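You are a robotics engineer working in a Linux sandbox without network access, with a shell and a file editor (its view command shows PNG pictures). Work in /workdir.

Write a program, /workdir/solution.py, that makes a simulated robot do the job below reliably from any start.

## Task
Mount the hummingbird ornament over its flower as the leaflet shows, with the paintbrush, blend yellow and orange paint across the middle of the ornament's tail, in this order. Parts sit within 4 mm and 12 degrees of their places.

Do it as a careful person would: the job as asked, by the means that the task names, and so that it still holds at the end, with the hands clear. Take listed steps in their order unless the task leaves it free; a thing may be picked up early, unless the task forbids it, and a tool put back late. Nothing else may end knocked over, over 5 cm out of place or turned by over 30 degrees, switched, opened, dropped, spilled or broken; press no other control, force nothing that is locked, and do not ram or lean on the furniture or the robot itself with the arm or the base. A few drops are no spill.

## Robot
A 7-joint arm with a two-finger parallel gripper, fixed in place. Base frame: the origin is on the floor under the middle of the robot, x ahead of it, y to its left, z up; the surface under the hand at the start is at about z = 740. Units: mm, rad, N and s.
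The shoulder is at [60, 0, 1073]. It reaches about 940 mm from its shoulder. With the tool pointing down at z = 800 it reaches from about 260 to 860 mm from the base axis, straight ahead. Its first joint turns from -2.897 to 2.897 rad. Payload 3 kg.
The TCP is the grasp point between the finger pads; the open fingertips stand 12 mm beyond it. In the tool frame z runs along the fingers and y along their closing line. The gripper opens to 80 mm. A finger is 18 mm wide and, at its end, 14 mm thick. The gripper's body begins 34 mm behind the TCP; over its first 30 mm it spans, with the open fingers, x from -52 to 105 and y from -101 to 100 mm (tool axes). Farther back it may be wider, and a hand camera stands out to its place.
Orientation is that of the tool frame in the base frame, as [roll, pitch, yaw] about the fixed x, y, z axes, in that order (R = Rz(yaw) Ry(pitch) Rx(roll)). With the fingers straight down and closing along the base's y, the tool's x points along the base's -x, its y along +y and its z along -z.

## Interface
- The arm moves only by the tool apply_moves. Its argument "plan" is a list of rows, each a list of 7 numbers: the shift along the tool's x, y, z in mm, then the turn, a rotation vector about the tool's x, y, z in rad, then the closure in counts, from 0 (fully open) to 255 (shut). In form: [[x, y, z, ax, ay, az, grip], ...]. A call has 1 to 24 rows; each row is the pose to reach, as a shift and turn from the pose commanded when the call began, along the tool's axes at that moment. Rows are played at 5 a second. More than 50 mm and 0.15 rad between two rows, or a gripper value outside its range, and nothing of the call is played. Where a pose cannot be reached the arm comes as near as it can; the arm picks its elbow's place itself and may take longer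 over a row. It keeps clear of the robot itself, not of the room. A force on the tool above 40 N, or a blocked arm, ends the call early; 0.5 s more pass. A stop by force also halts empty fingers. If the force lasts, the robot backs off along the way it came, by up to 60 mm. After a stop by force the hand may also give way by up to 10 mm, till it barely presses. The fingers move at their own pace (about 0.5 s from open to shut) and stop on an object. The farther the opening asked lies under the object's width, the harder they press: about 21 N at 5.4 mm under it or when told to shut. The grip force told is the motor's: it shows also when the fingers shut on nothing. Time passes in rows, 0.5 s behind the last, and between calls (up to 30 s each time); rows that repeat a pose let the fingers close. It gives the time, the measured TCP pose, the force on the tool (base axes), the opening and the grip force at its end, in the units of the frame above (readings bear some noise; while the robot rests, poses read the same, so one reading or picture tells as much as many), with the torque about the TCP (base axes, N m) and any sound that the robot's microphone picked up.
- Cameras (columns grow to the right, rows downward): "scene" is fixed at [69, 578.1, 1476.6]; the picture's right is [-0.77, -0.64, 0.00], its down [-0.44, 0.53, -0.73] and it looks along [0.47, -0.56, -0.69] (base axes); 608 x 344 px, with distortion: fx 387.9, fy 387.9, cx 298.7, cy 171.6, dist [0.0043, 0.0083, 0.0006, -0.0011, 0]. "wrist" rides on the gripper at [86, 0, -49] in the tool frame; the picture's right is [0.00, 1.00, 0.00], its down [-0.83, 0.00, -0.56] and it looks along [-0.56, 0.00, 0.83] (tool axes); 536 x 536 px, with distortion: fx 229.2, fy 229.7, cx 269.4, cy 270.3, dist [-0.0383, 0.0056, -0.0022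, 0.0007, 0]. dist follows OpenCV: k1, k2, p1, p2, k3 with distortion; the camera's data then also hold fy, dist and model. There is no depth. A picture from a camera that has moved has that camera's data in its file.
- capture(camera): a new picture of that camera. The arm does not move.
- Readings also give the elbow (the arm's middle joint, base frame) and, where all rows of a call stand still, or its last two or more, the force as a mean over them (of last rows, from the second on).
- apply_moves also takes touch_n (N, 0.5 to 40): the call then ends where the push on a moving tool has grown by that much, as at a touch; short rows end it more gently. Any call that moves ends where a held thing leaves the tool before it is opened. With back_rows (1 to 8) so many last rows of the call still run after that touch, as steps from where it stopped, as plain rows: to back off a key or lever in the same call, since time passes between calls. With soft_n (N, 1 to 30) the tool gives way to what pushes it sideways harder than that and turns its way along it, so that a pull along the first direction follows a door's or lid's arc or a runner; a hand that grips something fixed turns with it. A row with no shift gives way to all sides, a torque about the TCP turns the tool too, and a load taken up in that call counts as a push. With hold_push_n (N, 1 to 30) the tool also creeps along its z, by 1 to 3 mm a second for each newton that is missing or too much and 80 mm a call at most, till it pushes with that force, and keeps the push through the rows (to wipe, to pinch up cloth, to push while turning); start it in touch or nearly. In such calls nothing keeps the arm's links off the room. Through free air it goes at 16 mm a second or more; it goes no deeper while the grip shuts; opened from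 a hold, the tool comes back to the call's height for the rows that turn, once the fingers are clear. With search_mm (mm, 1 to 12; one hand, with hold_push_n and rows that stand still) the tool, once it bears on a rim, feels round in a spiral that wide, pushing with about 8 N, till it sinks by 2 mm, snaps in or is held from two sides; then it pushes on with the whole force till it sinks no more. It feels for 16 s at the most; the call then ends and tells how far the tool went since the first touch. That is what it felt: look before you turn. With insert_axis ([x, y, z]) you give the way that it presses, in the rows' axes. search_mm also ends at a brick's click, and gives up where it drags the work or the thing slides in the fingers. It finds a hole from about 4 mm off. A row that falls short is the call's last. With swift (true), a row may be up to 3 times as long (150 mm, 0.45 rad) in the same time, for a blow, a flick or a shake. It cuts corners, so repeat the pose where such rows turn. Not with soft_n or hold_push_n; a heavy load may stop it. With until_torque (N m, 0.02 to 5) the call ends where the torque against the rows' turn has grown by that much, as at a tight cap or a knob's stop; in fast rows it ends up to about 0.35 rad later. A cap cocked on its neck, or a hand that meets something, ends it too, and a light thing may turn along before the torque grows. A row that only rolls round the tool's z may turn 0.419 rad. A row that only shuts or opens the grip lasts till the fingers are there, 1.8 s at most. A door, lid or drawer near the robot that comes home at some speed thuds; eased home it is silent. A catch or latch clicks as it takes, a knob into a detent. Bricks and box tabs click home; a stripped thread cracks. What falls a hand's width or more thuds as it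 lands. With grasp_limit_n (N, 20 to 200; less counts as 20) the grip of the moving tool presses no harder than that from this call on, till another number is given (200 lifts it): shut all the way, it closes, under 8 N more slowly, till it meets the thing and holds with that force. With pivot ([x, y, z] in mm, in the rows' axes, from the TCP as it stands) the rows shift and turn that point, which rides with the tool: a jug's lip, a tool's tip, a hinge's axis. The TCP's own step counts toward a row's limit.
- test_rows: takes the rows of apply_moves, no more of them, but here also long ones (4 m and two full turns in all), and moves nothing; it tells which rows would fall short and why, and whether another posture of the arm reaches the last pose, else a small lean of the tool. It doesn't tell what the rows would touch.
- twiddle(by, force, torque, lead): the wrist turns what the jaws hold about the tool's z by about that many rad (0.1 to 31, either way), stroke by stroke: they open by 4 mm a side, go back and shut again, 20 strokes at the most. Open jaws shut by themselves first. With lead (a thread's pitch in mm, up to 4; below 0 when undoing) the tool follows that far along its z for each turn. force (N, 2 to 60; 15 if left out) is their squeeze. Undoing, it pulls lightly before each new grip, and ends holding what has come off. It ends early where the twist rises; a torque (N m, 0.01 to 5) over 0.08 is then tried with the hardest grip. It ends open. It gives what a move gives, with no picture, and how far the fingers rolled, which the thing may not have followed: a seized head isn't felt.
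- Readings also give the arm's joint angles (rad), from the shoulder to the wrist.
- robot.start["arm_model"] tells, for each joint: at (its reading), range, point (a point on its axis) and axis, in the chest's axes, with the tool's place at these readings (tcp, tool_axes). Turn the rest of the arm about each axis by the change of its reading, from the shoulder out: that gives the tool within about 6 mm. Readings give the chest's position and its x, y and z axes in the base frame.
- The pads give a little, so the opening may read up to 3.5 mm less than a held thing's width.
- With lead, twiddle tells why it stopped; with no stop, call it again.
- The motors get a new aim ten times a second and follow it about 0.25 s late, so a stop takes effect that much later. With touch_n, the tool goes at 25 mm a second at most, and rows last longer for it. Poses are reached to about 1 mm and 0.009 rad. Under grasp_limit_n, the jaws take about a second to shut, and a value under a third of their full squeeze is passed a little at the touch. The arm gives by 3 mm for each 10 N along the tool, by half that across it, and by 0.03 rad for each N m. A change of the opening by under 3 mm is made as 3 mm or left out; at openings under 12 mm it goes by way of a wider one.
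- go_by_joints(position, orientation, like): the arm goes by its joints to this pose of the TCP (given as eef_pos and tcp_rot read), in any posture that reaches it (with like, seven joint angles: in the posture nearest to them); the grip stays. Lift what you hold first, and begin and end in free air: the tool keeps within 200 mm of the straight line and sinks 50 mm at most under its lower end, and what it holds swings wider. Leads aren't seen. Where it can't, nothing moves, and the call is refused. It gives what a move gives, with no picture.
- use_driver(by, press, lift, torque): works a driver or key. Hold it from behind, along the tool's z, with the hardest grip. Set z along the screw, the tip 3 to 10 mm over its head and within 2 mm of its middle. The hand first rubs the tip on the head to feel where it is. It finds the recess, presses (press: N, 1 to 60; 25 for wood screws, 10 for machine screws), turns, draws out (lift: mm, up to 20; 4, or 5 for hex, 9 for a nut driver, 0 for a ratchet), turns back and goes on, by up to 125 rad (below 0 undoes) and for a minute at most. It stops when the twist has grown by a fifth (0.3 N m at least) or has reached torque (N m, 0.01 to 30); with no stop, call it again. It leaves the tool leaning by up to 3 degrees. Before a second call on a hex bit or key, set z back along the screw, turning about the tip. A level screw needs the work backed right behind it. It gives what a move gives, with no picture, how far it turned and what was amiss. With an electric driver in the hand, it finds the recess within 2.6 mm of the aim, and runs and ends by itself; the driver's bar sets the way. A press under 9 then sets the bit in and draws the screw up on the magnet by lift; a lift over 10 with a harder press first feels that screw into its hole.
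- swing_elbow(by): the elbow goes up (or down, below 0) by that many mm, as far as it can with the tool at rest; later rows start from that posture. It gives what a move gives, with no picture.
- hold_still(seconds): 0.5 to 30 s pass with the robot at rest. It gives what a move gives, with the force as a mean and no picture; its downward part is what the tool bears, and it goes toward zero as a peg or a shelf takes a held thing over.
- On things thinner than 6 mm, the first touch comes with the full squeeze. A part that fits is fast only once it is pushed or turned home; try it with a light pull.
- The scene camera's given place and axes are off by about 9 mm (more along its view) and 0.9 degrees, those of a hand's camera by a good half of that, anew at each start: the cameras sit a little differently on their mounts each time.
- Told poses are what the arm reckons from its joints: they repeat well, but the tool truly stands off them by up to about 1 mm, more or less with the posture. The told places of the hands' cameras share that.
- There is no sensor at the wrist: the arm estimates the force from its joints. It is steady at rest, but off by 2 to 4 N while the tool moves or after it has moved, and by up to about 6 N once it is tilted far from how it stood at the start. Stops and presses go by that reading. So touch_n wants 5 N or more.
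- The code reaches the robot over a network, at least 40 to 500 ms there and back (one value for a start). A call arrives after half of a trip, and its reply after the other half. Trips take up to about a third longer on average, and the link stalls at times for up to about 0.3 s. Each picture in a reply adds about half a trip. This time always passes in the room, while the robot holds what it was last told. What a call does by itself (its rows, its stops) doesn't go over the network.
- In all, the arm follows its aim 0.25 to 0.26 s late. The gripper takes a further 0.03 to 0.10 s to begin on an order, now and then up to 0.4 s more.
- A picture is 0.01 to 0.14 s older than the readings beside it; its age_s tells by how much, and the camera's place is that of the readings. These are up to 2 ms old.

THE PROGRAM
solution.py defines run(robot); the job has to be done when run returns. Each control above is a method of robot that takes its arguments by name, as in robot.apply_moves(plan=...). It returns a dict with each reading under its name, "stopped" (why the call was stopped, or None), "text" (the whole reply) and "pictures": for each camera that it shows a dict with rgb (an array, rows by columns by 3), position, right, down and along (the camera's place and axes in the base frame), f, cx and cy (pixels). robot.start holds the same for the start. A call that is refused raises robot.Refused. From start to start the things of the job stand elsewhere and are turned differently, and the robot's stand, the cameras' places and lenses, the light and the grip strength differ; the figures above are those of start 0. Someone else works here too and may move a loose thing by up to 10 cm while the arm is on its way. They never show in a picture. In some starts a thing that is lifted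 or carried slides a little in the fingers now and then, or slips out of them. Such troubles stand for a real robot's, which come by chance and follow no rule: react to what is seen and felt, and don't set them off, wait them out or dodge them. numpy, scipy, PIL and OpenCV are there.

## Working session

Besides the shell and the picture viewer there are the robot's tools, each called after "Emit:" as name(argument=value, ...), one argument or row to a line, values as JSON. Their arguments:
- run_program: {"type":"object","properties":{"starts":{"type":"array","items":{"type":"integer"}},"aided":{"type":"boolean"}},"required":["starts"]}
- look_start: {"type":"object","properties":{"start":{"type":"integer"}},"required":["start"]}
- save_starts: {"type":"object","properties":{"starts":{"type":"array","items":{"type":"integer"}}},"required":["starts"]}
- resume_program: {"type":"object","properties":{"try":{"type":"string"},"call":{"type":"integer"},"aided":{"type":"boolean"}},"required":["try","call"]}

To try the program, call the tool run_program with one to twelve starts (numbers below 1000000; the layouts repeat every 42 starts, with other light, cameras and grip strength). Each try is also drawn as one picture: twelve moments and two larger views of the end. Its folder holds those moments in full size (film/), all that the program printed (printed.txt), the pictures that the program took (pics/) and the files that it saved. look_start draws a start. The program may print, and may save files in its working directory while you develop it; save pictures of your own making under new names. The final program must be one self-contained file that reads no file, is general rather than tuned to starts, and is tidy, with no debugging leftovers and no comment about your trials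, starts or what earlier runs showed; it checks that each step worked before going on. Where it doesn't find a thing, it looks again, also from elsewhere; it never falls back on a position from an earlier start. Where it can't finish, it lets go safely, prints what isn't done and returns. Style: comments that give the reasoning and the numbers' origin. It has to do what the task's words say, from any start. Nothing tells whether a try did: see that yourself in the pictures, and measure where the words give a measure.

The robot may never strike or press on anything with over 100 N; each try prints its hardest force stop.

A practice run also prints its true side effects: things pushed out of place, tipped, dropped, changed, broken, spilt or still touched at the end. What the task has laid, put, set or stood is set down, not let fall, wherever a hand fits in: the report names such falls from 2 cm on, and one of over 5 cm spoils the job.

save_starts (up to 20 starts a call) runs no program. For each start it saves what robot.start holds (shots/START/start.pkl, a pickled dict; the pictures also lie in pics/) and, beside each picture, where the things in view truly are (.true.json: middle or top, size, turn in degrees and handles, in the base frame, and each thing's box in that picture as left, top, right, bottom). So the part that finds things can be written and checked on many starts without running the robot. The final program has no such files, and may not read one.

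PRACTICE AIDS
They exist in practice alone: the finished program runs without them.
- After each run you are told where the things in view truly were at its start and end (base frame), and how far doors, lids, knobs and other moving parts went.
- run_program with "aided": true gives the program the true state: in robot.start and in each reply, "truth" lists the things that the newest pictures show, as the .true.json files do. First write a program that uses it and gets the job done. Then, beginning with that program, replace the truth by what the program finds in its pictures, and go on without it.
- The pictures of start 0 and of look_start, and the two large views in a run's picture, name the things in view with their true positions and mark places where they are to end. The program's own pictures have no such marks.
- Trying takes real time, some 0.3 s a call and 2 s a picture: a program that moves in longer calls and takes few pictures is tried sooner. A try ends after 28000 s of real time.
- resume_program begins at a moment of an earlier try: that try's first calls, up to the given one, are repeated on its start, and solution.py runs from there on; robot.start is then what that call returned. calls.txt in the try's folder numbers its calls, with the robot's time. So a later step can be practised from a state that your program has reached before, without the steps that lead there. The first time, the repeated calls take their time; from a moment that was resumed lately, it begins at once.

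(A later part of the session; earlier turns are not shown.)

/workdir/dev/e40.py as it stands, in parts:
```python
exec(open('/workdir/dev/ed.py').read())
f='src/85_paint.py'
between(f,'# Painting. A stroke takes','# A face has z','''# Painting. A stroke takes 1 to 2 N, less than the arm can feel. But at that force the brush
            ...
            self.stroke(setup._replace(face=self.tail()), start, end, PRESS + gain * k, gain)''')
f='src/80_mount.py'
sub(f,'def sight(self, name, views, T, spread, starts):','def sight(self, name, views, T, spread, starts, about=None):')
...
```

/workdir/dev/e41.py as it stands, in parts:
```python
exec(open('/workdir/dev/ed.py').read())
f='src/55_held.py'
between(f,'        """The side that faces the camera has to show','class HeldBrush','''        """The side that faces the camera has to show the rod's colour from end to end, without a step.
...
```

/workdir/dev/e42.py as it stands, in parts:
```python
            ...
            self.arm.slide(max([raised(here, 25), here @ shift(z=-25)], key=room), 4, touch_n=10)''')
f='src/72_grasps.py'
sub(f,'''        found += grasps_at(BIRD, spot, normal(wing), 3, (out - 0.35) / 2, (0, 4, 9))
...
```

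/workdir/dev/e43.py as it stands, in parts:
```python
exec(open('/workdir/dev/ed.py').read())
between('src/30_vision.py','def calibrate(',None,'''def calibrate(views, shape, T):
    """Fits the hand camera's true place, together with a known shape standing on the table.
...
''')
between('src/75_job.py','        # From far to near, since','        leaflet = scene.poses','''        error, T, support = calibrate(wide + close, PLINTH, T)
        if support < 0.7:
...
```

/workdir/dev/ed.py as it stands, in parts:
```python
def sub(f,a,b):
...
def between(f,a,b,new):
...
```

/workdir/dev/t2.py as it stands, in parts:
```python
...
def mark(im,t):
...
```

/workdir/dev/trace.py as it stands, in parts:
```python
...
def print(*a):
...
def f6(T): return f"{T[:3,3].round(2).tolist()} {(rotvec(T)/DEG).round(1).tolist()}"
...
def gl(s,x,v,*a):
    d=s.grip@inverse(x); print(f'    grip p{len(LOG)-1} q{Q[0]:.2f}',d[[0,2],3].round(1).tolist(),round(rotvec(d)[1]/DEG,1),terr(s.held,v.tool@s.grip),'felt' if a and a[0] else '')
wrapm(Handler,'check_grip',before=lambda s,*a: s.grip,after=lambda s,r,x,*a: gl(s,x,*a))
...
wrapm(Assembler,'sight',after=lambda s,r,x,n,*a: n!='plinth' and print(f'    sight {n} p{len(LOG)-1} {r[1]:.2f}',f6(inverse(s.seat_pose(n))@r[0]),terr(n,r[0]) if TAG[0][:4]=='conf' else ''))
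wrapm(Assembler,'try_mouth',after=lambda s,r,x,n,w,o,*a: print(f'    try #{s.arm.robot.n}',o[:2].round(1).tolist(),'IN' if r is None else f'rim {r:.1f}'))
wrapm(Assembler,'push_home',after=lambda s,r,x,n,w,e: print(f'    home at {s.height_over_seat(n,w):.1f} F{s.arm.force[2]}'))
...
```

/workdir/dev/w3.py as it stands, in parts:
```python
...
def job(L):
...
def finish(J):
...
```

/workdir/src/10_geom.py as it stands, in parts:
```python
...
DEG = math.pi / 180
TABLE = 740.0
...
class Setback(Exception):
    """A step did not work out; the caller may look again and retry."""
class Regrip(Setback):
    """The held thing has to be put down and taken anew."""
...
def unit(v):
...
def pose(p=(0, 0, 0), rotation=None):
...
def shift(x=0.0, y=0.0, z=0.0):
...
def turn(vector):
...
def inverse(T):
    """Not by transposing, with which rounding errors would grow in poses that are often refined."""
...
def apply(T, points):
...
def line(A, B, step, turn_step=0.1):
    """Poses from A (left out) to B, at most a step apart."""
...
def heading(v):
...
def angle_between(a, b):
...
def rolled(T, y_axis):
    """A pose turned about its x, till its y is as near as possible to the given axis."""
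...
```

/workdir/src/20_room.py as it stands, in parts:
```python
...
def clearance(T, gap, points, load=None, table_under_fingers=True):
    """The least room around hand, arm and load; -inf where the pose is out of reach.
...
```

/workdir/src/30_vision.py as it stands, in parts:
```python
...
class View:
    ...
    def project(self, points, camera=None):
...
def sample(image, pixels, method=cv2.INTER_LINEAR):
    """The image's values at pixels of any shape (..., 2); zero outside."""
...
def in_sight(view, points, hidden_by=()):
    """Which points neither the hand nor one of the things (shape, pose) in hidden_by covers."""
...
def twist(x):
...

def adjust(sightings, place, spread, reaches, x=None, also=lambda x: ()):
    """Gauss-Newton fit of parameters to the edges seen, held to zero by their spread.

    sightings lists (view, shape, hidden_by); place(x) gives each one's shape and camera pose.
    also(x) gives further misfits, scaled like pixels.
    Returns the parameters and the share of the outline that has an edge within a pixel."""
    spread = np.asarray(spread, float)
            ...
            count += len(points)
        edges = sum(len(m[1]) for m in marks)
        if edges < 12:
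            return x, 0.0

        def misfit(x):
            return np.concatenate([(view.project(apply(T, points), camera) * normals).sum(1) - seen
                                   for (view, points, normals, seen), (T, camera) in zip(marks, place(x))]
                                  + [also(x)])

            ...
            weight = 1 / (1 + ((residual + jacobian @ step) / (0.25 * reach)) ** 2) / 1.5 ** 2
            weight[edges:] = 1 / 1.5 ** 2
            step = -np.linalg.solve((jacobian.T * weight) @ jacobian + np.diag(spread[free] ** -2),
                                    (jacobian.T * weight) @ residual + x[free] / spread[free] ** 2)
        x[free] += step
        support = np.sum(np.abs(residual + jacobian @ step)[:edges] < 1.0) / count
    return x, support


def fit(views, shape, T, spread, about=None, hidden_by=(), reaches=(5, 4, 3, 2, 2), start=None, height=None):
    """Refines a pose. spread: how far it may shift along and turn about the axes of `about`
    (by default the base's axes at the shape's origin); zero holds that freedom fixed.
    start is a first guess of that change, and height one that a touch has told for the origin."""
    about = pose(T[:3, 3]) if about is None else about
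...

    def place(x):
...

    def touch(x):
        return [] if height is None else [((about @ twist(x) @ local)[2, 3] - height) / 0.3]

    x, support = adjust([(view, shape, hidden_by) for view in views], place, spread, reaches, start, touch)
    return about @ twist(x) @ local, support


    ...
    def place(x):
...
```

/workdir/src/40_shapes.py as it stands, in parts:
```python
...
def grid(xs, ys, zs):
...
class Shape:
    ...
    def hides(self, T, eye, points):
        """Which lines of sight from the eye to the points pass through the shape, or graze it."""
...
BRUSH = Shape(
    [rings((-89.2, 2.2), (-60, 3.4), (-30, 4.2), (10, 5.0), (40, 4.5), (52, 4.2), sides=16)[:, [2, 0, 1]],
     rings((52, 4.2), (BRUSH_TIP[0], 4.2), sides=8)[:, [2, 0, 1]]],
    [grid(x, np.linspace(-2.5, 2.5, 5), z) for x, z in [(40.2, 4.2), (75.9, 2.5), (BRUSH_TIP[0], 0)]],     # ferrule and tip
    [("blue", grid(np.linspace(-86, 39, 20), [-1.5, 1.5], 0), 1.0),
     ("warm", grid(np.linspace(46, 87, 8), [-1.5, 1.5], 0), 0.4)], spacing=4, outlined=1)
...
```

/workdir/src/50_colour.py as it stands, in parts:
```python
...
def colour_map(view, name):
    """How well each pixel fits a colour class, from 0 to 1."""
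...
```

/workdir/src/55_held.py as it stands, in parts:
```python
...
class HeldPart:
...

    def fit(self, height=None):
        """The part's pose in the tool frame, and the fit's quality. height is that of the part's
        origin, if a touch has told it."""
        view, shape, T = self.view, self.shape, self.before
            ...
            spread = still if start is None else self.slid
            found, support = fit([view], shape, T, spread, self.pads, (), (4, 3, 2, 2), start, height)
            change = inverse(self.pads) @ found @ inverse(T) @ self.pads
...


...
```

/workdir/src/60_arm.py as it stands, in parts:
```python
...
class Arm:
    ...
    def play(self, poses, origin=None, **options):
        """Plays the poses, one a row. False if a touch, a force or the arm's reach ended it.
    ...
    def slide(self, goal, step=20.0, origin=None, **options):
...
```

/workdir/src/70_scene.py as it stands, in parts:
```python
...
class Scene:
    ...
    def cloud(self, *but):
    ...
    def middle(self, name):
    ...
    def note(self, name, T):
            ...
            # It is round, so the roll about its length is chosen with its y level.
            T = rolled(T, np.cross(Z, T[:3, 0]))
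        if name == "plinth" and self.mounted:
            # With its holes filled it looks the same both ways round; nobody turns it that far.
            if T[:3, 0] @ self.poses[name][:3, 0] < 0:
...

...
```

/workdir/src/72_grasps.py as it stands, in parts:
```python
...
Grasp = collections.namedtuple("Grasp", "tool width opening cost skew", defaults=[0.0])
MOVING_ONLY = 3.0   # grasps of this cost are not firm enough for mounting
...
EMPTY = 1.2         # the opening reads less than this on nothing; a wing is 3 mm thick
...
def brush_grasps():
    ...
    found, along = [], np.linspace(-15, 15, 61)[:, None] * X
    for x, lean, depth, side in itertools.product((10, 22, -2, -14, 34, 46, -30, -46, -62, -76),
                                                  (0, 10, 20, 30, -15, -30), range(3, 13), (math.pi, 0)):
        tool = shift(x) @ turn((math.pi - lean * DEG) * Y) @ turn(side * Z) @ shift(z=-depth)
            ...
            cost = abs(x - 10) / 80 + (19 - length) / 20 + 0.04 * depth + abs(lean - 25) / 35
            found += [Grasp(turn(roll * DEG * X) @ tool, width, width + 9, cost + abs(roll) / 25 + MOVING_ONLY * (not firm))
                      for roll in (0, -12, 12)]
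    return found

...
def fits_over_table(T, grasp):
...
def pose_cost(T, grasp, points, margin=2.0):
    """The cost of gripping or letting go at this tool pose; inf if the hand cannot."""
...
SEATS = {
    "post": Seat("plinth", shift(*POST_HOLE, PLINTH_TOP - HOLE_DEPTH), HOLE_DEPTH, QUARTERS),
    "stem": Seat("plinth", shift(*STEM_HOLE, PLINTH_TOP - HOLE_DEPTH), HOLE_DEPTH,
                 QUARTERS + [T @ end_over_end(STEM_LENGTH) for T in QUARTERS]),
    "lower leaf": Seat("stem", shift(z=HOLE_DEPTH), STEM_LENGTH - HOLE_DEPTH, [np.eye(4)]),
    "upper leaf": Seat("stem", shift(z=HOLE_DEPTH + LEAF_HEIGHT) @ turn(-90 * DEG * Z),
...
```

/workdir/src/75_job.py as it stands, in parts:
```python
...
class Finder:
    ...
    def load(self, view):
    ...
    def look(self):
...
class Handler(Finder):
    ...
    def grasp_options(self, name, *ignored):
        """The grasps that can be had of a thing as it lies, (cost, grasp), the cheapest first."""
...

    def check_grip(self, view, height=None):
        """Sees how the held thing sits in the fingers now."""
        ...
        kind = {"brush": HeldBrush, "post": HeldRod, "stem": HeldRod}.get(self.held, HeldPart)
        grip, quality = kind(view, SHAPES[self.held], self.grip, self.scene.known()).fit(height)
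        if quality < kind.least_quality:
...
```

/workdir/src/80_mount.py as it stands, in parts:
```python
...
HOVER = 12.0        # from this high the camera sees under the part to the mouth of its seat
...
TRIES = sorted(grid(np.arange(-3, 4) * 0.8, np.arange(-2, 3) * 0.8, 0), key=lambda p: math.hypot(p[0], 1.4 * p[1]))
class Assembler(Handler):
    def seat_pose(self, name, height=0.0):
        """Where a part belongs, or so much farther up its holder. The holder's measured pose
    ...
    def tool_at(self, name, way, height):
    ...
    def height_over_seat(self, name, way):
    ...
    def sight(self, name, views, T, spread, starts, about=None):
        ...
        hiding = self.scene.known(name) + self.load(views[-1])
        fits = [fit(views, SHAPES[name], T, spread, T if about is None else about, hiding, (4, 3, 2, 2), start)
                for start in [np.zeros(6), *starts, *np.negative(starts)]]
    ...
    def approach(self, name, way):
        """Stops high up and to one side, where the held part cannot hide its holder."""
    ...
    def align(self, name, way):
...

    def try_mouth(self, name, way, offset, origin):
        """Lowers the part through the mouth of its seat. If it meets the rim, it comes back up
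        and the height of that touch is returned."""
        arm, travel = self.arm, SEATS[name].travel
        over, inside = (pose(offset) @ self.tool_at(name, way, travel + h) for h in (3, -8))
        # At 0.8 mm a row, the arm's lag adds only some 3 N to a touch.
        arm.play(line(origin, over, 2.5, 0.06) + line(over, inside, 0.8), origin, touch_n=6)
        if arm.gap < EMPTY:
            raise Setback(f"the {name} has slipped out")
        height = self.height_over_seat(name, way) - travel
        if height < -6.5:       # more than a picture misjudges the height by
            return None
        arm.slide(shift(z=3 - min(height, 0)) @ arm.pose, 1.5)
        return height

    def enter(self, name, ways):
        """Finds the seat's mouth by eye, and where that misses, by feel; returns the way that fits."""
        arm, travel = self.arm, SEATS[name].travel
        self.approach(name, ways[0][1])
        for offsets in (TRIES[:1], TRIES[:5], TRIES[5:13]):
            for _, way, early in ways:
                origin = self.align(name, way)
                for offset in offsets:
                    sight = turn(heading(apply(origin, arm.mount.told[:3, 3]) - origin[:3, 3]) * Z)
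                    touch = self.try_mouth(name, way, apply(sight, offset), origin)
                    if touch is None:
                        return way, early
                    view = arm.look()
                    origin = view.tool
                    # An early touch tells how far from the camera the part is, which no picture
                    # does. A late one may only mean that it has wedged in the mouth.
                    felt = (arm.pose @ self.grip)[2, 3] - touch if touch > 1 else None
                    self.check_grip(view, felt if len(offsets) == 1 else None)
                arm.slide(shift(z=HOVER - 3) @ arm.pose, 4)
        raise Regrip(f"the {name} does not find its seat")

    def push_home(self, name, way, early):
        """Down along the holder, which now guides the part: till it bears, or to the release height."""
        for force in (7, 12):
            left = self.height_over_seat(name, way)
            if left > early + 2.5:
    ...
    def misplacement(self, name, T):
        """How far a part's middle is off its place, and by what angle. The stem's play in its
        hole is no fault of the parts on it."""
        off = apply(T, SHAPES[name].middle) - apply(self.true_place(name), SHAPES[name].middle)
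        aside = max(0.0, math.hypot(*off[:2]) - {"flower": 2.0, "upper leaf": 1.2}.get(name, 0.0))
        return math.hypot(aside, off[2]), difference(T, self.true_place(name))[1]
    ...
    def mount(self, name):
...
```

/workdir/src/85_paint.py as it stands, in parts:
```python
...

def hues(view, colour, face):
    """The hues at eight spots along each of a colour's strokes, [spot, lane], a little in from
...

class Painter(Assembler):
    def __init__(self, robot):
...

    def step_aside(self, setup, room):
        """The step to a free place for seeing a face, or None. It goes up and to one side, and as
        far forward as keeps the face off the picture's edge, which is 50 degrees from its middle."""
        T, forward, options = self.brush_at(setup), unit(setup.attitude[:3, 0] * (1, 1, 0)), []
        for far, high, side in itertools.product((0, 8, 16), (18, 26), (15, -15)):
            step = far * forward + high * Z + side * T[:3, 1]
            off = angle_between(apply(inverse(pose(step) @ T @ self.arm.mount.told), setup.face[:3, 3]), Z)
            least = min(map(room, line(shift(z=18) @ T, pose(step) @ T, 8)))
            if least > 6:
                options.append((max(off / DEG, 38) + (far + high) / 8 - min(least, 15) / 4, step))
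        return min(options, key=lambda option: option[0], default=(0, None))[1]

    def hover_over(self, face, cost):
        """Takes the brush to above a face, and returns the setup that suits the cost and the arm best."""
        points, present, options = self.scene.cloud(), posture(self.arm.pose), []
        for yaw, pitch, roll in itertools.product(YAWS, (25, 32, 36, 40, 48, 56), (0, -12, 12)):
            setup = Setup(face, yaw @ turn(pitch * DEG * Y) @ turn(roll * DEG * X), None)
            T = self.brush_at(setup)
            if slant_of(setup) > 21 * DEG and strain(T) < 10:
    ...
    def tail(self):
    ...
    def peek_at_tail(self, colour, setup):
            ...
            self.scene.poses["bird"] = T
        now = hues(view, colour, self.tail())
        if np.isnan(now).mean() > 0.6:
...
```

```bash
cd /workdir && cat > dev/w6.py <<'E'
import pickle,sys
L=pickle.load(open('runs/'+sys.argv[1]+'/log.pkl','rb')); last={}
for k,l in enumerate(L):
    for t in l['truth'] or []:
        if t['name'] in sys.argv[2].split(','):
            s=(t['centre'],t['yaw'],t['tilt'])
            if last.get(t['name'])!=s and k>=int(sys.argv[3]): print(k,l['n'],l['tag'],t['name'],s)
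            last[t['name']]=s
E
python3 dev/w6.py 032_start430 "clay flower,slate plinth,paint dish" 66; awk '/PAINT yellow/,0' runs/032_start430/trace.txt | grep -v sight | cut -c1-150
```

```text
66 170 insert flower clay flower ([524.0, 135.0, 843.0], -11.0, 1)
67 172 insert flower clay flower ([523.0, 134.0, 839.0], -11.0, 1)
68 179 confirm flower clay flower ([525.0, 137.0, 815.0], -12.0, 1)
76 204 confirm bird clay flower ([525.0, 136.0, 815.0], -12.0, 0)
90 237 paint yellow paint dish ([518.0, -117.0, 744.0], 19.0, 0)
92 256 paint yellow clay flower ([524.0, 133.0, 815.0], -12.0, 3)
94 262 paint yellow paint dish ([516.0, -116.0, 745.0], 19.0, 0)
98 280 paint orange paint dish ([514.0, -114.0, 745.0], 18.0, 0)
102 303 paint orange paint dish ([512.0, -112.0, 745.0], 18.0, 0)
106 319 find brush paint dish ([513.0, -112.0, 745.0], 18.0, 0)
PAINT yellow # 204
      off 0.5 1.5
      off 0.3 0.7
      off 0.1 2.1
      off 0.9 1.9
found dish p84 [521.0, -115.0, 744.0] tilt 0 truth d[1.6, -0.2, -0.5] yaw19.0 tilt0 z[740.0, 749.0]
found brush p86 [543.0, -71.0, 753.0] tilt 6 truth d[0.7, -0.2, 0.4] yaw48.0 tilt6 z[738.0, 768.0]
  take brush #223 at [-7.0, 0.0, 8.7] z [0.5, 0.0, -0.87] y [0.0, -1.0, 0.0]
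    #230 1 {'grasp_limit_n': 25.0} -> z761.6 gap8.2 F[-1.0, -0.8, -1.5] 
  hover #232 dipp 0.1 brush dir in face [0.41, 0.7, -0.59] side 0.39 strain 0.0 aside [-14.0, 4.0, 21.0]
    grip p89 q0.97 [0.8, 0.7] 0.5 truth d[0.7, -0.8, 0.5] yaw80.0 tilt38 z[758.0, 873.0] 
    grip p90 q0.95 [-0.0, -0.0] 1.3 truth d[1.3, 0.1, 0.7] yaw80.0 tilt37 z[759.0, 871.0] 
  hover #240 stro 0.2 brush dir in face [0.78, 0.01, -0.62] side 0.01 strain 0.0 aside [-3.0, -15.0, 18.0]
    grip p91 q0.94 [0.6, 0.7] 0.2 truth d[0.7, -0.4, 0.1] yaw-10.0 tilt56 z[866.0, 1020.0] 
    tints p91  [0.0, 0.0, 0.0, 0.0, 0.0, 0.0, -9.0] nan 5
    grip p92 q0.95 [1.2, 2.2] 4.1 truth d[0.2, 0.1, -0.5] yaw-10.0 tilt53 z[867.0, 1017.0] 
    tints p92  [1.1, 1.0, 0.9, 0.8, 0.3, 0.6, -9.0] nan 5
  COAT yellow 0 thin 2
  hover #257 dipp 0.1 brush dir in face [0.4, -0.7, -0.59] side -0.51 strain 0.0 aside [10.0, 12.0, 18.0]
    grip p93 q0.97 [0.2, -0.2] -0.2 truth d[0.5, -0.8, -0.5] yaw-40.0 tilt37 z[756.0, 872.0] 
    grip p94 q0.96 [-0.1, -0.2] 1.1 truth d[1.0, -0.7, -0.2] yaw-40.0 tilt36 z[758.0, 870.0] 
  hover #263 stro 0.2 brush dir in face [0.78, 0.01, -0.62] side 0.01 strain 0.0 aside [10.0, 13.0, 18.0]
    grip p95 q0.94 [-0.1, 0.1] 0.2 truth d[0.5, -0.5, -0.0] yaw-10.0 tilt57 z[867.0, 1022.0] 
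    tints p95  [1.0, 1.0, 0.8, 0.7, 0.3, 0.5, -9.0] nan 5
    grip p96 q0.93 [-0.0, 0.1] 0.1 truth d[0.8, -1.0, -0.7] yaw-9.0 tilt57 z[867.0, 1022.0] 
    tints p96  [1.1, 0.9, 1.2, 1.1, 1.1, 1.1, -9.0] nan 5
  COAT yellow 1 thin 0
PAINT orange # 274
  hover #275 dipp 0.1 brush dir in face [0.27, -0.76, -0.59] side -0.55 strain 0.1 aside [11.0, 10.0, 18.0]
    grip p97 q0.96 [0.0, -0.0] -0.0 truth d[0.7, -0.7, -0.3] yaw-50.0 tilt37 z[756.0, 872.0] 
    grip p98 q0.95 [-0.0, -0.1] 0.5 truth d[0.8, -0.6, -0.0] yaw-50.0 tilt36 z[757.0, 871.0] 
  hover #281 stro 0.2 brush dir in face [0.78, 0.01, -0.62] side 0.01 strain 0.0 aside [10.0, 13.0, 18.0]
    grip p99 q0.95 [-0.0, 0.1] 0.0 truth d[1.2, -0.8, -0.8] yaw-10.0 tilt57 z[867.0, 1022.0] 
    tints p99  [0.0, 0.0, 0.0, 0.0, 0.0, 0.0, 0.0] nan 3
    grip p100 q0.94 [-0.1, -0.1] 0.6 truth d[0.8, -0.9, -0.3] yaw-10.0 tilt56 z[868.0, 1022.0] 
    tints p100  [1.0, 0.9, 1.0, 0.8, 0.7, 0.6, 0.7] nan 3
  COAT orange 0 thin 1
  hover #298 dipp 0.1 brush dir in face [0.27, -0.76, -0.59] side -0.55 strain 0.1 aside [11.0, 10.0, 18.0]
    grip p101 q0.95 [0.0, 0.0] -0.0 truth d[1.0, -1.0, -0.1] yaw-50.0 tilt37 z[757.0, 872.0] 
    grip p102 q0.96 [-0.2, -0.1] 1.0 truth d[0.6, -0.2, -0.5] yaw-50.0 tilt36 z[757.0, 870.0] 
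  hover #304 stro 0.2 brush dir in face [0.78, 0.01, -0.62] side 0.01 strain 0.0 aside [10.0, 13.0, 18.0]
    grip p103 q0.96 [-0.2, 0.1] 0.3 truth d[1.0, -1.0, -0.3] yaw-9.0 tilt56 z[867.0, 1021.0] 
    tints p103  [0.9, 1.2, 1.0, 0.7, 0.7, 0.7, 0.7] nan 3
    grip p104 q0.96 [-0.1, 0.2] 0.1 truth d[-0.1, -0.5, -0.0] yaw-10.0 tilt57 z[867.0, 1022.0] 
    tints p104  [0.7, 1.0, 1.0, 0.7, 0.9, 0.4, 1.0] nan 3
  COAT orange 1 thin 1
  PUT DOWN brush #309 [542.6, -71.28, 753.37] [2.6, -5.9, 47.3]
    grip p105 q0.86 [0.1, 0.0] -0.1 truth d[1.7, -1.0, -0.2] yaw48.0 tilt5 z[771.0, 797.0] 
    #314 18 {'touch_n': 5.5} -> z762.8 gap8.1 F[-1.4, -2.0, -2.2] stopped in row 18: the force on the tool changed by as much as was ask
found brush p107 [543.0, -71.0, 753.0] tilt 6 truth d[1.1, -0.5, 0.4] yaw47.0 tilt6 z[738.0, 768.0]
      off 1.5 2.2
      off 1.5 3.7
      off 1.3 2.8
      off 0.9 3.3
TAILPIC 112
The ornament is mounted and its tail painted.
pictures 114 real 1891 robot 855.8
```

```bash
cd /workdir && python3 dev/w6.py 032_start420 "hummingbird ornament,oak post,slate plinth" 83; awk '/PAINT yellow/,0' runs/032_start420/trace.txt | cut -c1-150 | grep -v "grip p"
```

```text
83 230 insert bird hummingbird ornament ([627.0, 35.0, 870.0], -91.0, 2)
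84 236 confirm bird hummingbird ornament ([628.0, 41.0, 849.0], -91.0, 0)
101 287 paint yellow oak post ([626.0, 48.0, 789.0], -92.0, 0)
105 310 paint orange oak post ([626.0, 50.0, 789.0], -92.0, 2)
105 310 paint orange hummingbird ornament ([628.0, 44.0, 849.0], -92.0, 2)
PAINT yellow # 236
    sight bird p85 0.82 [0.08, 0.18, 0.57] [-0.3, 0.3, 2.7] truth d[-0.9, -1.6, 0.8] yaw-91.0 tilt0 z[816.0, 882.0]
      off 1.0 2.7
    sight flower p86 0.67 [0.03, -0.09, 0.75] [1.0, 0.6, 1.3] truth d[-1.6, -0.0, 0.6] yaw178.0 tilt0 z[800.0, 830.0]
      off 0.7 1.8
    sight upper leaf p87 0.77 [0.1, 0.09, 0.94] [-0.8, 2.8, -0.9] truth d[0.4, -0.1, 0.9] yaw178.0 tilt5 z[770.0, 787.0]
      off 0.1 3.1
    sight lower leaf p88 0.98 [0.03, 0.12, 0.26] [0.2, -0.0, -0.2] truth d[-0.7, 1.2, 0.2] yaw-92.0 tilt0 z[760.0, 773.0]
      off 0.3 0.3
    sight bird p90 0.78 [-0.23, 0.68, 0.71] [-0.3, -0.7, 0.7] truth d[-0.8, -0.9, 1.1] yaw-91.0 tilt0 z[816.0, 882.0]
found dish p93 [589.0, -168.0, 744.0] tilt 0 truth d[1.0, -0.1, -0.5] yaw4.0 tilt0 z[740.0, 749.0]
found brush p95 [609.0, -210.0, 754.0] tilt 1 truth d[-1.2, 0.2, 0.8] yaw-146.0 tilt2 z[747.0, 760.0]
  take brush #256 at [10.0, 0.0, 10.0] z [0.0, 0.0, -1.0] y [0.0, -1.0, 0.0]
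    #262 1 {'grasp_limit_n': 25.0} -> z763.5 gap8.6 F[0.6, -0.9, 1.6] 
  hover #265 dipp 0.1 brush dir in face [-0.01, -0.81, -0.59] side -0.59 strain 0.0 aside [15.0, -0.0, 18.0]
  hover #271 stro 0.3 brush dir in face [0.86, 0.01, -0.51] side 0.01 strain 0.0 aside [15.0, -8.0, 18.0]
    sight bird p100 0.59 [-0.37, 0.62, 0.45] [-0.2, -0.9, 0.8] 
    tints p100  [0.0, 0.0, 0.0, 0.0, 0.0, 0.0, -4.5] nan 4
    sight bird p101 0.60 [-0.49, 0.18, 0.41] [0.1, -1.0, 0.1] 
    tints p101  [1.2, 1.3, 1.4, 1.3, 1.2, 1.4, -4.0] nan 4
  COAT yellow 0 thin 0
PAINT orange # 287
  hover #288 dipp 0.1 brush dir in face [0.13, -0.8, -0.59] side -0.58 strain 0.0 aside [15.0, 3.0, 18.0]
  hover #294 stro 0.3 brush dir in face [0.86, 0.01, -0.51] side 0.01 strain 0.0 aside [15.0, -8.0, 18.0]
    sight bird p104 0.24 [-0.08, 0.87, 0.64] [-0.4, -0.6, 2.8] 
    tints p104  [0.0, 0.0, 0.0, 0.0, 0.0, 0.0, 0.0] nan 3
    sight bird p105 0.42 [-2.83, 0.84, 0.76] [-0.5, -2.8, 1.2] 
    tints p105  [0.9, 1.0, 0.8, 1.1, 0.6, 1.2, 0.6] nan 3
  COAT orange 0 thin 0
  PUT DOWN brush #310 [608.97, -209.75, 753.84] [-1.4, -0.4, -146.5]
    #313 18 {'touch_n': 5.5} -> z763.6 gap8.6 F[-0.4, 0.3, 1.2] stopped in row 18: the force on the tool changed by as much as was ask
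found brush p108 [608.0, -211.0, 754.0] tilt 1 truth d[-0.8, -0.7, 0.6] yaw-146.0 tilt3 z[747.0, 760.0]
    sight bird p109 0.80 [-1.64, 0.22, 0.67] [0.1, -3.2, 0.5] truth d[-1.3, -1.6, 1.4] yaw-92.0 tilt2 z[815.0, 884.0]
      off 3.7 3.3
    sight bird p110 0.80 [-1.9, 0.51, 0.56] [0.0, -2.6, 0.3] truth d[-1.3, -1.3, 1.2] yaw-92.0 tilt2 z[815.0, 884.0]
      off 3.6 2.6
    sight bird p111 0.78 [-2.23, -0.13, 0.51] [-0.1, -2.5, 0.1] truth d[-1.3, -1.2, 1.2] yaw-92.0 tilt2 z[815.0, 884.0]
      off 3.8 2.5
    sight bird p112 0.75 [-1.45, -0.17, 0.5] [0.0, -2.9, 0.2] truth d[-1.2, -1.1, 1.2] yaw-92.0 tilt2 z[815.0, 884.0]
      off 3.3 2.9
    sight flower p113 0.90 [-0.23, -0.57, 0.32] [0.3, 0.5, 0.2] truth d[-1.5, 0.6, 0.2] yaw178.0 tilt0 z[800.0, 830.0]
      off 0.3 0.6
    sight upper leaf p114 0.82 [-0.21, -0.26, 0.16] [0.1, -1.1, -1.1] truth d[1.5, 0.7, 1.5] yaw178.0 tilt5 z[770.0, 787.0]
      off 0.5 1.6
    sight lower leaf p115 0.82 [-0.14, 0.08, -0.53] [-0.7, -0.3, -0.1] truth d[-0.4, 1.6, -0.5] yaw-92.0 tilt0 z[760.0, 773.0]
      off 0.5 0.8
TAILPIC 116
The ornament is mounted and its tail painted.
pictures 118 real 1752 robot 765.8
```

```bash
cd /workdir && awk '/PAINT yellow/,0' runs/032_start426/trace.txt | cut -c1-150 | grep -v "grip p\|off \|sight [^b]"; python3 dev/q3.py 032_start426 15 | cut -c1-150
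```

```text
PAINT yellow # 180
    sight bird p67 0.89 [-0.55, 0.35, -0.14] [0.6, -0.6, -1.0] truth d[1.3, 1.5, 0.5] yaw25.0 tilt0 z[816.0, 882.0]
    sight bird p72 0.87 [-0.59, -0.9, 0.39] [-0.4, -0.3, -1.1] truth d[0.7, 0.6, 1.0] yaw25.0 tilt0 z[816.0, 882.0]
found dish p75 [535.0, -160.0, 744.0] tilt 0 truth d[0.8, 0.5, -0.5] yaw-5.0 tilt0 z[740.0, 749.0]
found brush p77 [493.0, -173.0, 754.0] tilt 2 truth d[0.1, 1.5, 0.5] yaw161.0 tilt2 z[746.0, 761.0]
  take brush #200 at [-16.7, 0.0, 7.5] z [0.34, 0.0, -0.94] y [0.0, -1.0, 0.0]
    #206 1 {'grasp_limit_n': 25.0} -> z760.2 gap7.9 F[-0.7, 1.0, -0.7] 
  hover #208 dipp 0.1 brush dir in face [0.23, -0.77, -0.59] side -0.56 strain 0.0 aside [16.0, -5.0, 18.0]
  hover #214 stro 0.5 brush dir in face [0.77, -0.14, -0.63] side -0.01 strain 0.0 aside [11.0, 17.0, 16.0]
    sight bird p82 0.73 [-0.87, -1.1, 0.48] [-0.3, -0.6, -1.4] 
    tints p82  [0.0, 0.0, 0.0, 0.0, 0.0, 0.0, 0.0] nan 0
    sight bird p83 0.73 [-0.66, -1.11, 0.55] [-0.3, -0.5, 0.1] 
    tints p83  [1.2, 1.3, 1.1, 1.2, 0.9, 1.0, -0.0] nan 0
  COAT yellow 0 thin 1
  hover #231 dipp 0.1 brush dir in face [0.79, -0.18, -0.59] side -0.13 strain 0.0 aside [10.0, -20.0, 18.0]
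  hover #237 stro 0.5 brush dir in face [0.84, -0.17, -0.51] side 0.01 strain 0.0 aside [11.0, 17.0, 16.0]
    sight bird p86 0.75 [-0.67, -0.92, 0.46] [-0.4, -0.5, 0.0] 
    tints p86  [1.2, 1.3, 1.3, 1.3, 1.0, 1.0, -0.0] nan 0
    sight bird p87 0.69 [-0.52, -1.0, 0.37] [-0.4, -0.3, -0.0] 
    tints p87  [1.2, 1.3, 1.3, 1.3, 0.9, 1.0, -0.0] nan 0
  COAT yellow 1 thin 1
PAINT orange # 242
  hover #243 dipp 0.1 brush dir in face [0.79, -0.18, -0.59] side -0.13 strain 0.0 aside [10.0, -20.0, 18.0]
  hover #249 stro 0.5 brush dir in face [0.84, -0.17, -0.51] side 0.01 strain 0.0 aside [11.0, 17.0, 16.0]
    sight bird p90 0.72 [-0.78, -1.2, 0.34] [-0.2, -0.5, -0.1] 
    tints p90  [0.0, 0.0, 0.0, 0.0, 0.0, 0.0, 0.0] nan 0
    sight bird p91 0.71 [-0.55, -1.11, 0.33] [-0.2, -0.3, 0.0] 
    tints p91  [0.6, 0.5, 1.1, 0.2, -0.2, 0.0, -0.0] nan 0
  COAT orange 0 thin 5
  hover #266 dipp 0.1 brush dir in face [0.79, -0.18, -0.59] side -0.13 strain 0.0 aside [10.0, -20.0, 18.0]
  hover #272 stro 0.5 brush dir in face [0.84, -0.17, -0.51] side 0.01 strain 0.0 aside [11.0, 17.0, 16.0]
    sight bird p94 0.71 [-0.68, -1.12, 0.34] [-0.2, -0.4, -0.0] 
    tints p94  [0.6, 0.5, 1.0, 0.2, -0.2, 0.0, 0.2] nan 0
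    sight bird p95 0.72 [-0.68, -1.07, 0.33] [-0.3, -0.4, -0.1] 
    tints p95  [0.9, 1.0, 1.1, 0.7, -0.0, 0.2, 0.1] nan 0
  COAT orange 1 thin 4
  hover #286 dipp 0.1 brush dir in face [0.79, -0.18, -0.59] side -0.13 strain 0.0 aside [10.0, -20.0, 18.0]
  hover #292 stro 0.5 brush dir in face [0.84, -0.17, -0.51] side 0.01 strain 0.0 aside [11.0, 17.0, 16.0]
    sight bird p98 0.70 [-0.82, -1.11, 0.28] [-0.2, -0.5, 0.0] 
    tints p98  [0.9, 1.1, 1.0, 0.7, 0.0, 0.2, 0.1] nan 0
    sight bird p99 0.71 [-0.9, -1.02, 0.22] [-0.3, -0.6, 0.3] 
    tints p99  [0.9, 1.1, 1.0, 1.1, 0.6, 0.4, -0.1] nan 0
  COAT orange 2 thin 3
    sight bird p100 0.91 [0.11, -0.12, -0.12] [-0.4, -1.4, -0.2] truth d[0.8, 1.2, 0.6] yaw27.0 tilt0 z[816.0, 882.0]
    sight bird p105 0.91 [-0.5, -0.3, 0.25] [-0.7, -0.7, 0.2] truth d[0.7, 1.1, 0.9] yaw27.0 tilt0 z[816.0, 882.0]
Could not paint the tail orange: the orange paint does not cover the tail.
PAINT orange # 316
  hover #317 dipp 0.1 brush dir in face [0.1, -0.8, -0.59] side -0.58 strain 0.0 aside [-15.0, -16.0, 18.0]
found dish p109 [524.0, -154.0, 744.0] tilt 0 truth d[0.7, 1.1, -0.5] yaw-5.0 tilt0 z[740.0, 749.0]
Could not paint the tail orange: the orange paint was not where it had been.
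PAINT orange # 326
  hover #327 dipp 0.1 brush dir in face [0.05, -0.81, -0.59] side -0.59 strain 0.0 aside [-15.0, -16.0, 18.0]
  hover #334 stro 0.5 brush dir in face [0.83, -0.18, -0.52] side -0.01 strain 0.0 aside [11.0, 17.0, 16.0]
    sight bird p112 0.71 [-0.95, -0.59, 0.18] [-0.4, -1.1, -0.1] 
    tints p112  [1.1, 1.2, 1.0, 1.0, 0.4, 0.5, 0.0] nan 0
    sight bird p113 0.70 [-0.89, -0.64, 0.17] [-0.4, -1.0, -0.0] 
    tints p113  [1.0, 1.3, 1.2, 1.1, 0.3, 0.6, -0.1] nan 0
  COAT orange 0 thin 2
  hover #342 dipp 0.1 brush dir in face [0.78, -0.23, -0.59] side -0.16 strain 0.0 aside [10.0, -20.0, 18.0]
  hover #348 stro 0.5 brush dir in face [0.83, -0.18, -0.52] side -0.01 strain 0.0 aside [11.0, 17.0, 16.0]
    sight bird p116 0.70 [-0.98, -0.55, 0.19] [-0.5, -1.1, -0.0] 
    tints p116  [1.0, 1.4, 1.2, 1.1, 0.1, 0.6, 0.1] nan 0
    sight bird p117 0.68 [-0.72, -0.52, 0.16] [-0.5, -0.9, 0.2] 
    tints p117  [1.1, 1.3, 1.2, 1.1, 0.6, 0.6, 0.0] nan 0
  COAT orange 1 thin 1
  PUT DOWN brush #354 [493.24, -173.55, 753.52] [2.4, -0.4, 161.1]
    #359 18 {'touch_n': 5.5} -> z762.5 gap7.3 F[0.8, 0.4, 0.5] stopped in row 18: the force on the tool changed by as much as was ask
found brush p120 [492.0, -174.0, 753.0] tilt 1 truth d[0.5, 1.2, 0.1] yaw161.0 tilt2 z[746.0, 760.0]
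    sight bird p121 0.94 [-0.03, -0.03, -0.08] [-0.3, -1.2, 0.6] truth d[0.8, 1.4, 0.6] yaw27.0 tilt0 z[816.0, 882.0]
TAILPIC 125
The ornament is mounted and its tail painted.
pictures 127 real 2091 robot 924.1
t426 82 hue [46, 45, 45, 45, 48, 44, 67] Y [12, 11, 12, 12, 11, 12, 46] O [77, 77, 79, 79, 72, 81, 75]
t426 83 hue [71, 70, 66, 70, 67, 64, 67] Y [46, 45, 29, 51, 54, 27, 45] O [69, 69, 69, 72, 78, 72, 76]
t426 86 hue [71, 71, 71, 71, 69, 63, 66] Y [59, 58, 53, 53, 49, 26, 44] O [70, 70, 69, 70, 72, 72, 77]
t426 87 hue [71, 71, 71, 70, 66, 63, 67] Y [58, 54, 49, 53, 52, 26, 49] O [69, 69, 69, 71, 79, 73, 76]
t426 90 hue [71, 71, 70, 71, 52, 63, 42] Y [58, 54, 46, 56, 47, 26, 37] O [70, 69, 68, 70, 111, 72, 130]
t426 91 hue [62, 62, 55, 65, 52, 63, 43] Y [47, 54, 25, 52, 40, 27, 36] O [86, 82, 87, 75, 105, 74, 129]
t426 94 hue [62, 62, 56, 65, 53, 63, 40] Y [56, 55, 29, 49, 36, 28, 32] O [88, 83, 89, 75, 101, 75, 132]
t426 95 hue [57, 56, 53, 60, 51, 60, 41] Y [49, 47, 28, 53, 33, 29, 36] O [97, 98, 95, 87, 106, 78, 134]
t426 98 hue [57, 56, 55, 59, 50, 60, 41] Y [45, 48, 35, 53, 38, 28, 34] O [94, 100, 94, 87, 111, 77, 132]
t426 99 hue [58, 56, 57, 56, 42, 57, 43] Y [50, 50, 37, 38, 44, 25, 37] O [95, 101, 92, 95, 138, 80, 127]
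t426 112 hue [55, 54, 57, 55, 45, 54, 42] Y [42, 43, 40, 38, 40, 23, 32] O [99, 103, 95, 96, 123, 83, 128]
t426 113 hue [56, 52, 52, 55, 46, 54, 42] Y [37, 36, 28, 41, 40, 21, 33] O [95, 104, 93, 98, 122, 83, 126]
t426 116 hue [56, 52, 53, 55, 47, 54, 41] Y [41, 34, 30, 41, 35, 23, 33] O [98, 103, 94, 96, 117, 84, 131]
t426 117 hue [55, 52, 52, 55, 40, 54, 42] Y [40, 36, 25, 43, 43, 23, 35] O [99, 105, 94, 99, 141, 84, 129]
t426 125 hue [54, 51, 56, 54, 51, 51, 48] Y [30, 27, 36, 28, 45, 18, 38] O [96, 98, 96, 92, 114, 83, 117]
t426 125 hue [54, 51, 56, 54, 51, 51, 48] Y [30, 27, 36, 28, 45, 18, 38] O [96, 98, 96, 92, 114, 83, 117]
```

View /workdir/dev/a.png

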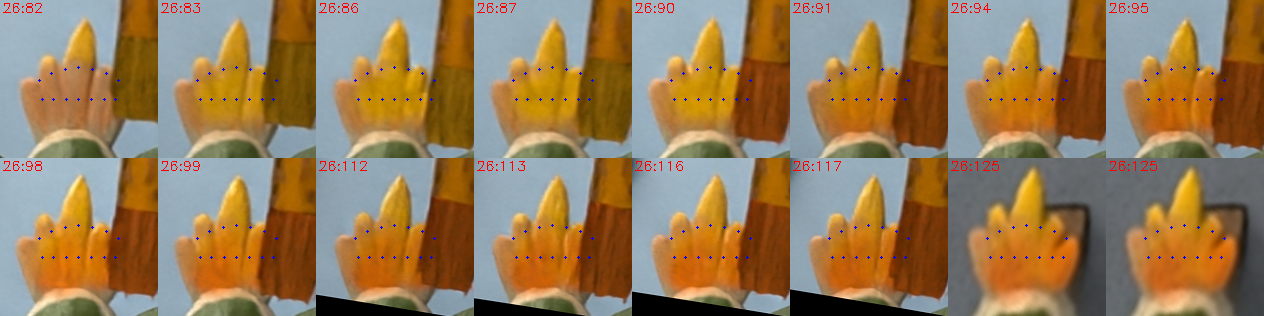

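```bash
cd /workdir && cp -r src src_bak30 && cat dev/ed.py && python3 - <<'E'
exec(open('dev/ed.py').read())
# --- no more height constraint in the fits
sub('src/30_vision.py','''def adjust(sightings, place, spread, reaches, x=None, also=lambda x: ()):''','''def adjust(sightings, place, spread, reaches, x=None):''')
sub('src/30_vision.py','''    also(x) gives further misfits, scaled like pixels.
''','')
sub('src/30_vision.py','''        edges = sum(len(m[1]) for m in marks)
        if edges < 12:''','''        if sum(len(mark[1]) for mark in marks) < 12:''')
sub('src/30_vision.py','''zip(marks, place(x))]
                                  + [also(x)])''','''zip(marks, place(x))])''')
sub('src/30_vision.py','''            weight[edges:] = 1 / 1.5 ** 2
''','')
sub('src/30_vision.py','np.abs(residual + jacobian @ step)[:edges] < 1.0','np.abs(residual + jacobian @ step) < 1.0')
sub('src/30_vision.py',', start=None, height=None):',', start=None):')
sub('src/30_vision.py','''start is a first guess of that change, and height one that a touch has told for the origin."""''','''start is a first guess of that change."""''')
sub('src/30_vision.py','''    def touch(x):
        return [] if height is None else [((about @ twist(x) @ local)[2, 3] - height) / 0.3]

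''','')
sub('src/30_vision.py','reaches, start, touch)','reaches, start)')
sub('src/55_held.py','''    def fit(self, height=None):
        """The part's pose in the tool frame, and the fit's quality. height is that of the part's
        origin, if a touch has told it."""''','''    def fit(self):
        """The part's pose in the tool frame, and the fit's quality."""''')
sub('src/55_held.py','(4, 3, 2, 2), start, height)','(4, 3, 2, 2), start)')
sub('src/75_job.py','def check_grip(self, view, height=None):','def check_grip(self, view):')
sub('src/75_job.py','.fit(height)','.fit()')
between('src/80_mount.py','    def try_mouth(self','    def push_home(self','''    def try_mouth(self, name, way, offset, origin):
        """Lowers the part through the mouth of its seat. If it meets the rim, it comes back up
        and the height of that touch is returned."""
        arm, travel = self.arm, SEATS[name].travel
        over, inside = (pose(offset) @ self.tool_at(name, way, travel + h) for h in (3, -8))
        # At 0.8 mm a row, the arm's lag adds only some 3 N to a touch.
        arm.play(line(origin, over, 2.5, 0.06) + line(over, inside, 0.8), origin, touch_n=6)
        if arm.gap < EMPTY:
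            raise Setback(f"the {name} has slipped out")
        height = self.height_over_seat(name, way) - travel
        if height < offset[2] - 6.5:        # more than a picture misjudges the height by
            return None
        arm.slide(shift(z=3 - min(height, 0)) @ arm.pose, 1.5)
        return height

    def enter(self, name, ways):
        """Finds the seat's mouth by eye, and where that misses, by feel; returns the way that fits.

        No picture tells well how far from the camera the part is, but a touch that comes early
        shows it to be farther along the line of sight. The tries are then made up that line.
        A late touch may only mean that the part has wedged in the mouth."""
        arm, seat, touches = self.arm, SEATS[name], []
        self.approach(name, ways[0][1])
        for offsets in (TRIES[:1], TRIES[:5], TRIES[5:13], TRIES[13:23]):
            # The arm gives by about half a millimetre before a touch is felt.
            rise = 0.8 * np.clip(np.median(touches or [-1]) + 0.5, 0, 7)
            for _, way, early in ways:
                origin = self.align(name, way)
                sight = apply(origin, arm.mount.told[:3, 3]) - self.seat_pose(name, seat.travel + HOVER)[:3, 3]
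                sight[2] = max(sight[2], 0.5 * np.linalg.norm(sight))
                for offset in apply(turn(heading(sight) * Z), offsets) + rise * sight / sight[2]:
                    touch = self.try_mouth(name, way, offset, origin)
                    if touch is None:
                        return way, early
                    touches.append(touch)
                    view = arm.look()
                    origin = view.tool
                    self.check_grip(view)
                arm.slide(shift(z=HOVER - 3) @ arm.pose, 4)
        raise Regrip(f"the {name} does not find its seat")

''')
sub('src/80_mount.py','''        """How far a part's middle is off its place, and by what angle. The stem's play in its
        hole is no fault of the parts on it."""''','''        """How far a part's middle is off its place, and by what angle. The stem's play in its
        hole keeps the parts on it within 4 mm, so it is let pass. The post's play does not."""''')
sub('src/80_mount.py','''{"flower": 2.0, "upper leaf": 1.2}''','''{"flower": 2.0, "upper leaf": 1.2, "bird": -0.6}''')
sub('src/72_grasps.py','''itertools.product((10, 22, -2, -14, 34, 46, -30, -46, -62, -76),
                                                  (0, 10, 20, 30, -15, -30), range(3, 13), (math.pi, 0)):''','''itertools.product((10, 22, -2, -14, 34, 46, 56, 64, -30, -46, -62, -76),
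                                                  (0, 10, 15, 20, 30, -15, -30), range(3, 13), (math.pi, 0)):''')
sub('src/72_grasps.py','''            found += [Grasp(turn(roll * DEG * X) @ tool, width, width + 9, cost + abs(roll) / 25 + MOVING_ONLY * (not firm))
                      for roll in (0, -12, 12)]''','''            cost += 0 if firm else MOVING_ONLY
            found += [Grasp(turn(roll * DEG * X) @ tool, width, width + 9, cost + abs(roll) / 25)
                      for roll in (0, -6, 6, -12, 12)]''')
sub('src/70_scene.py','''            T = rolled(T, np.cross(Z, T[:3, 0]))
''','''            T = rolled(T, np.cross(Z, T[:3, 0]))
            T[2, 3] = max(T[2, 3], TABLE + 4.4)     # a fit may put it lower than it can lie
''')
# --- the brush must not hide the tail
between('src/85_paint.py','    def step_aside(self','    def hover_over(self','''    def step_aside(self, setup, room):
        """The step to a free place for seeing a face, or None. It goes up, to one side till the
        brush hides nothing, and as far forward as keeps the face off the picture's edge, which is
        50 degrees from its middle."""
        T, forward, options = self.brush_at(setup), unit(setup.attitude[:3, 0] * (1, 1, 0)), []
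        field = apply(setup.face, grid(range(-6, 7, 3), range(-15, 16, 3), 0))
        for far, high, side in itertools.product((0, 8, 16), (18, 26), (15, -15, 22, -22)):
            step = far * forward + high * Z + side * T[:3, 1]
            camera = pose(step) @ T @ self.arm.mount.told
            off = angle_between(apply(inverse(camera), setup.face[:3, 3]), Z)
            hidden = BRUSH.hides(pose(step) @ T @ self.grip, camera[:3, 3], field).mean()
            least = min(map(room, line(shift(z=18) @ T, pose(step) @ T, 8)))
            if least > 6:
                cost = max(off / DEG, 38) + (far + high + abs(side)) / 8 - min(least, 15) / 4 + 50 * hidden
                options.append((cost, step))
        return min(options, key=lambda option: option[0], default=(0, None))[1]

''')
between('src/85_paint.py','def hues(view','class Painter','''def hues(view, colour, face, hidden_by):
    """The hues at eight spots along each of a colour's strokes, [spot, lane], a little in from
    the tail's edge. Bare or painted, the tail is warm in colour; spots that are not give nan."""
    starts, ends = np.swapaxes(STROKES[colour] * (0.9, 0.88), 0, 1)
    spots = apply(face, np.linspace(starts, ends, 8) @ [X, Y]).reshape(-1, 3)
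    red, green, blue = sample(view.image, view.project(spots)).T
    seen = in_sight(view, spots, hidden_by) & (sample(colour_map(view, "warm"), view.project(spots)) > 0.5)
    return np.where(seen, (green - blue) / np.maximum(red - blue, 10), np.nan).reshape(8, -1)


''')
sub('src/85_paint.py','now = hues(view, colour, self.tail())','now = hues(view, colour, self.tail(), self.load(view))')
E
sed -i "s/,'felt' if a and a\[0\] else '')/)/; s/o\[:2\].round(1).tolist(),'IN'/o.round(1).tolist(),'IN'/" dev/trace.py; ./build.sh; python3 dev/w1.py 032_start428 84 | head -3 | cut -c1-100
```

```text
def sub(f,a,b):
    f='/workdir/'+f; s=open(f).read(); assert s.count(a)==1,(f,a,s.count(a)); open(f,'w').write(s.replace(a,b))
def between(f,a,b,new):
    f='/workdir/'+f; s=open(f).read(); i=s.index(a); j=s.index(b,i) if b else len(s); open(f,'w').write(s[:i]+new+s[j:])
{'leaflet': '[853.7, 75.8, 740.0] tilt0 yaw-89', 'plinth': '[536.2, 77.7, 740.0] tilt0 yaw161', 'blo
() 1 5.8
('leaflet',) 27 4.89
```

```bash
cd /workdir && cat > dev/w7.py <<'E'
exec(open('/workdir/dev/w3.py').read().split("if __name__")[0])
J=job(int(sys.argv[1])); J.scene.poses['plinth']=shift(483,12,740)@turn(160*DEG*Z) if sys.argv[1]=='8' else J.scene.poses['plinth']; finish(J); sc=J.scene; sc.note('brush',sc.poses['brush']); T=sc.poses['brush']
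print(f6(T)); o=J.grasp_options('brush'); print(len(o),[round(c,1) for c,g in o[:10]])
pts=sc.cloud('brush'); res=[]
for x,lean,roll,side in itertools.product((-76,-46,-14,10,34,46,56,64,70),range(-45,46,15),range(-20,21,4),(0,math.pi)):
    for depth in (7,10,12):
        tool=turn(roll*DEG*X)@shift(x)@turn((math.pi-lean*DEG)*Y)@turn(side*Z)@shift(z=-depth)
        g=Grasp(tool,9,18,0)
        if not fits_over_table(T@tool,g): continue
        c=min(clearance(T@tool@shift(z=-b),18,pts,table_under_fingers=False) for b in (0,15,30,45))
        if c>0: res.append((round(float(c),1),x,lean,roll,round(side),depth,round(pose_cost(T@tool,g,pts),1)))
res.sort(reverse=True); print(len(res)); print(*res[:30],sep='\n')
E
python3 dev/w7.py 8; python3 dev/w7.py 7 | head -14
```

```text
[693.9, 44.2, 744.4] tilt2 yaw-97
13 [np.float64(2.5), np.float64(5.1), np.float64(5.2), np.float64(5.3), np.float64(5.3), np.float64(5.4), np.float64(5.4), np.float64(5.4), np.float64(5.5), np.float64(5.5)]
99
(14.5, 70, -15, 8, 3, 12, 0.3)
(14.5, 70, -15, 8, 0, 12, 0.3)
(13.3, 64, -15, 8, 3, 12, 0.3)
(13.3, 64, -15, 8, 0, 12, 0.3)
(12.8, 56, -15, 8, 3, 12, 0.3)
(12.8, 56, -15, 8, 0, 12, 0.3)
(12.2, 70, 0, 8, 3, 12, 0.5)
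(12.2, 70, 0, 8, 3, 10, 0.5)
(12.2, 70, 0, 8, 0, 12, 0.7)
(12.2, 70, 0, 8, 0, 10, 0.7)
(10.9, 64, 0, 8, 3, 12, 0.5)
(10.9, 64, 0, 8, 0, 12, 0.7)
(10.9, 56, 0, 8, 3, 12, 0.5)
(10.9, 56, 0, 8, 0, 12, 0.8)
(10.8, 64, 0, 8, 3, 10, 0.5)
(10.8, 64, 0, 8, 0, 10, 0.8)
(10.8, 56, 0, 8, 3, 10, 0.5)
(10.8, 56, 0, 8, 0, 10, 0.8)
(10.8, 46, -15, 8, 3, 12, 0.4)
(10.8, 46, -15, 8, 0, 12, 0.4)
(8.8, 46, 0, 8, 3, 12, 0.5)
(8.8, 46, 0, 8, 0, 12, 0.8)
(7.9, 70, 15, 8, 3, 12, 0.1)
(7.7, 70, -15, 4, 3, 12, 0.1)
(7.7, 70, -15, 4, 0, 12, 0.1)
(7.5, 70, 0, 4, 3, 12, 0.2)
(7.5, 70, 0, 4, 0, 12, 0.3)
(7.3, 46, 0, 12, 3, 12, 1.0)
(7.3, 46, 0, 12, 0, 12, 1.7)
(6.9, 64, -15, 4, 3, 12, np.float64(0.1))
[522.2, 68.2, 744.4] tilt1 yaw76
7 [np.float64(5.5), np.float64(5.6), np.float64(5.6), np.float64(16.2), np.float64(16.4), np.float64(16.4), np.float64(16.5)]
36
(33.6, -76, 0, 0, 0, 12, 11.3)
(29.4, -46, 15, 0, 3, 12, 0.6)
(27.7, -46, 15, 0, 0, 12, 0.6)
(27.1, -76, 0, 4, 0, 12, 0.7)
(26.1, -76, 0, 0, 3, 12, 11.3)
(20.5, -76, 0, 4, 3, 12, 0.7)
(14.3, 70, -15, -4, 0, 12, 0.1)
(14.3, 64, -15, -4, 0, 12, 0.1)
(14.1, 56, -15, -4, 0, 12, 0.1)
(13.2, 70, -30, 0, 0, 12, 0.1)
(11.3, 64, -30, 0, 0, 12, 0.1)
```

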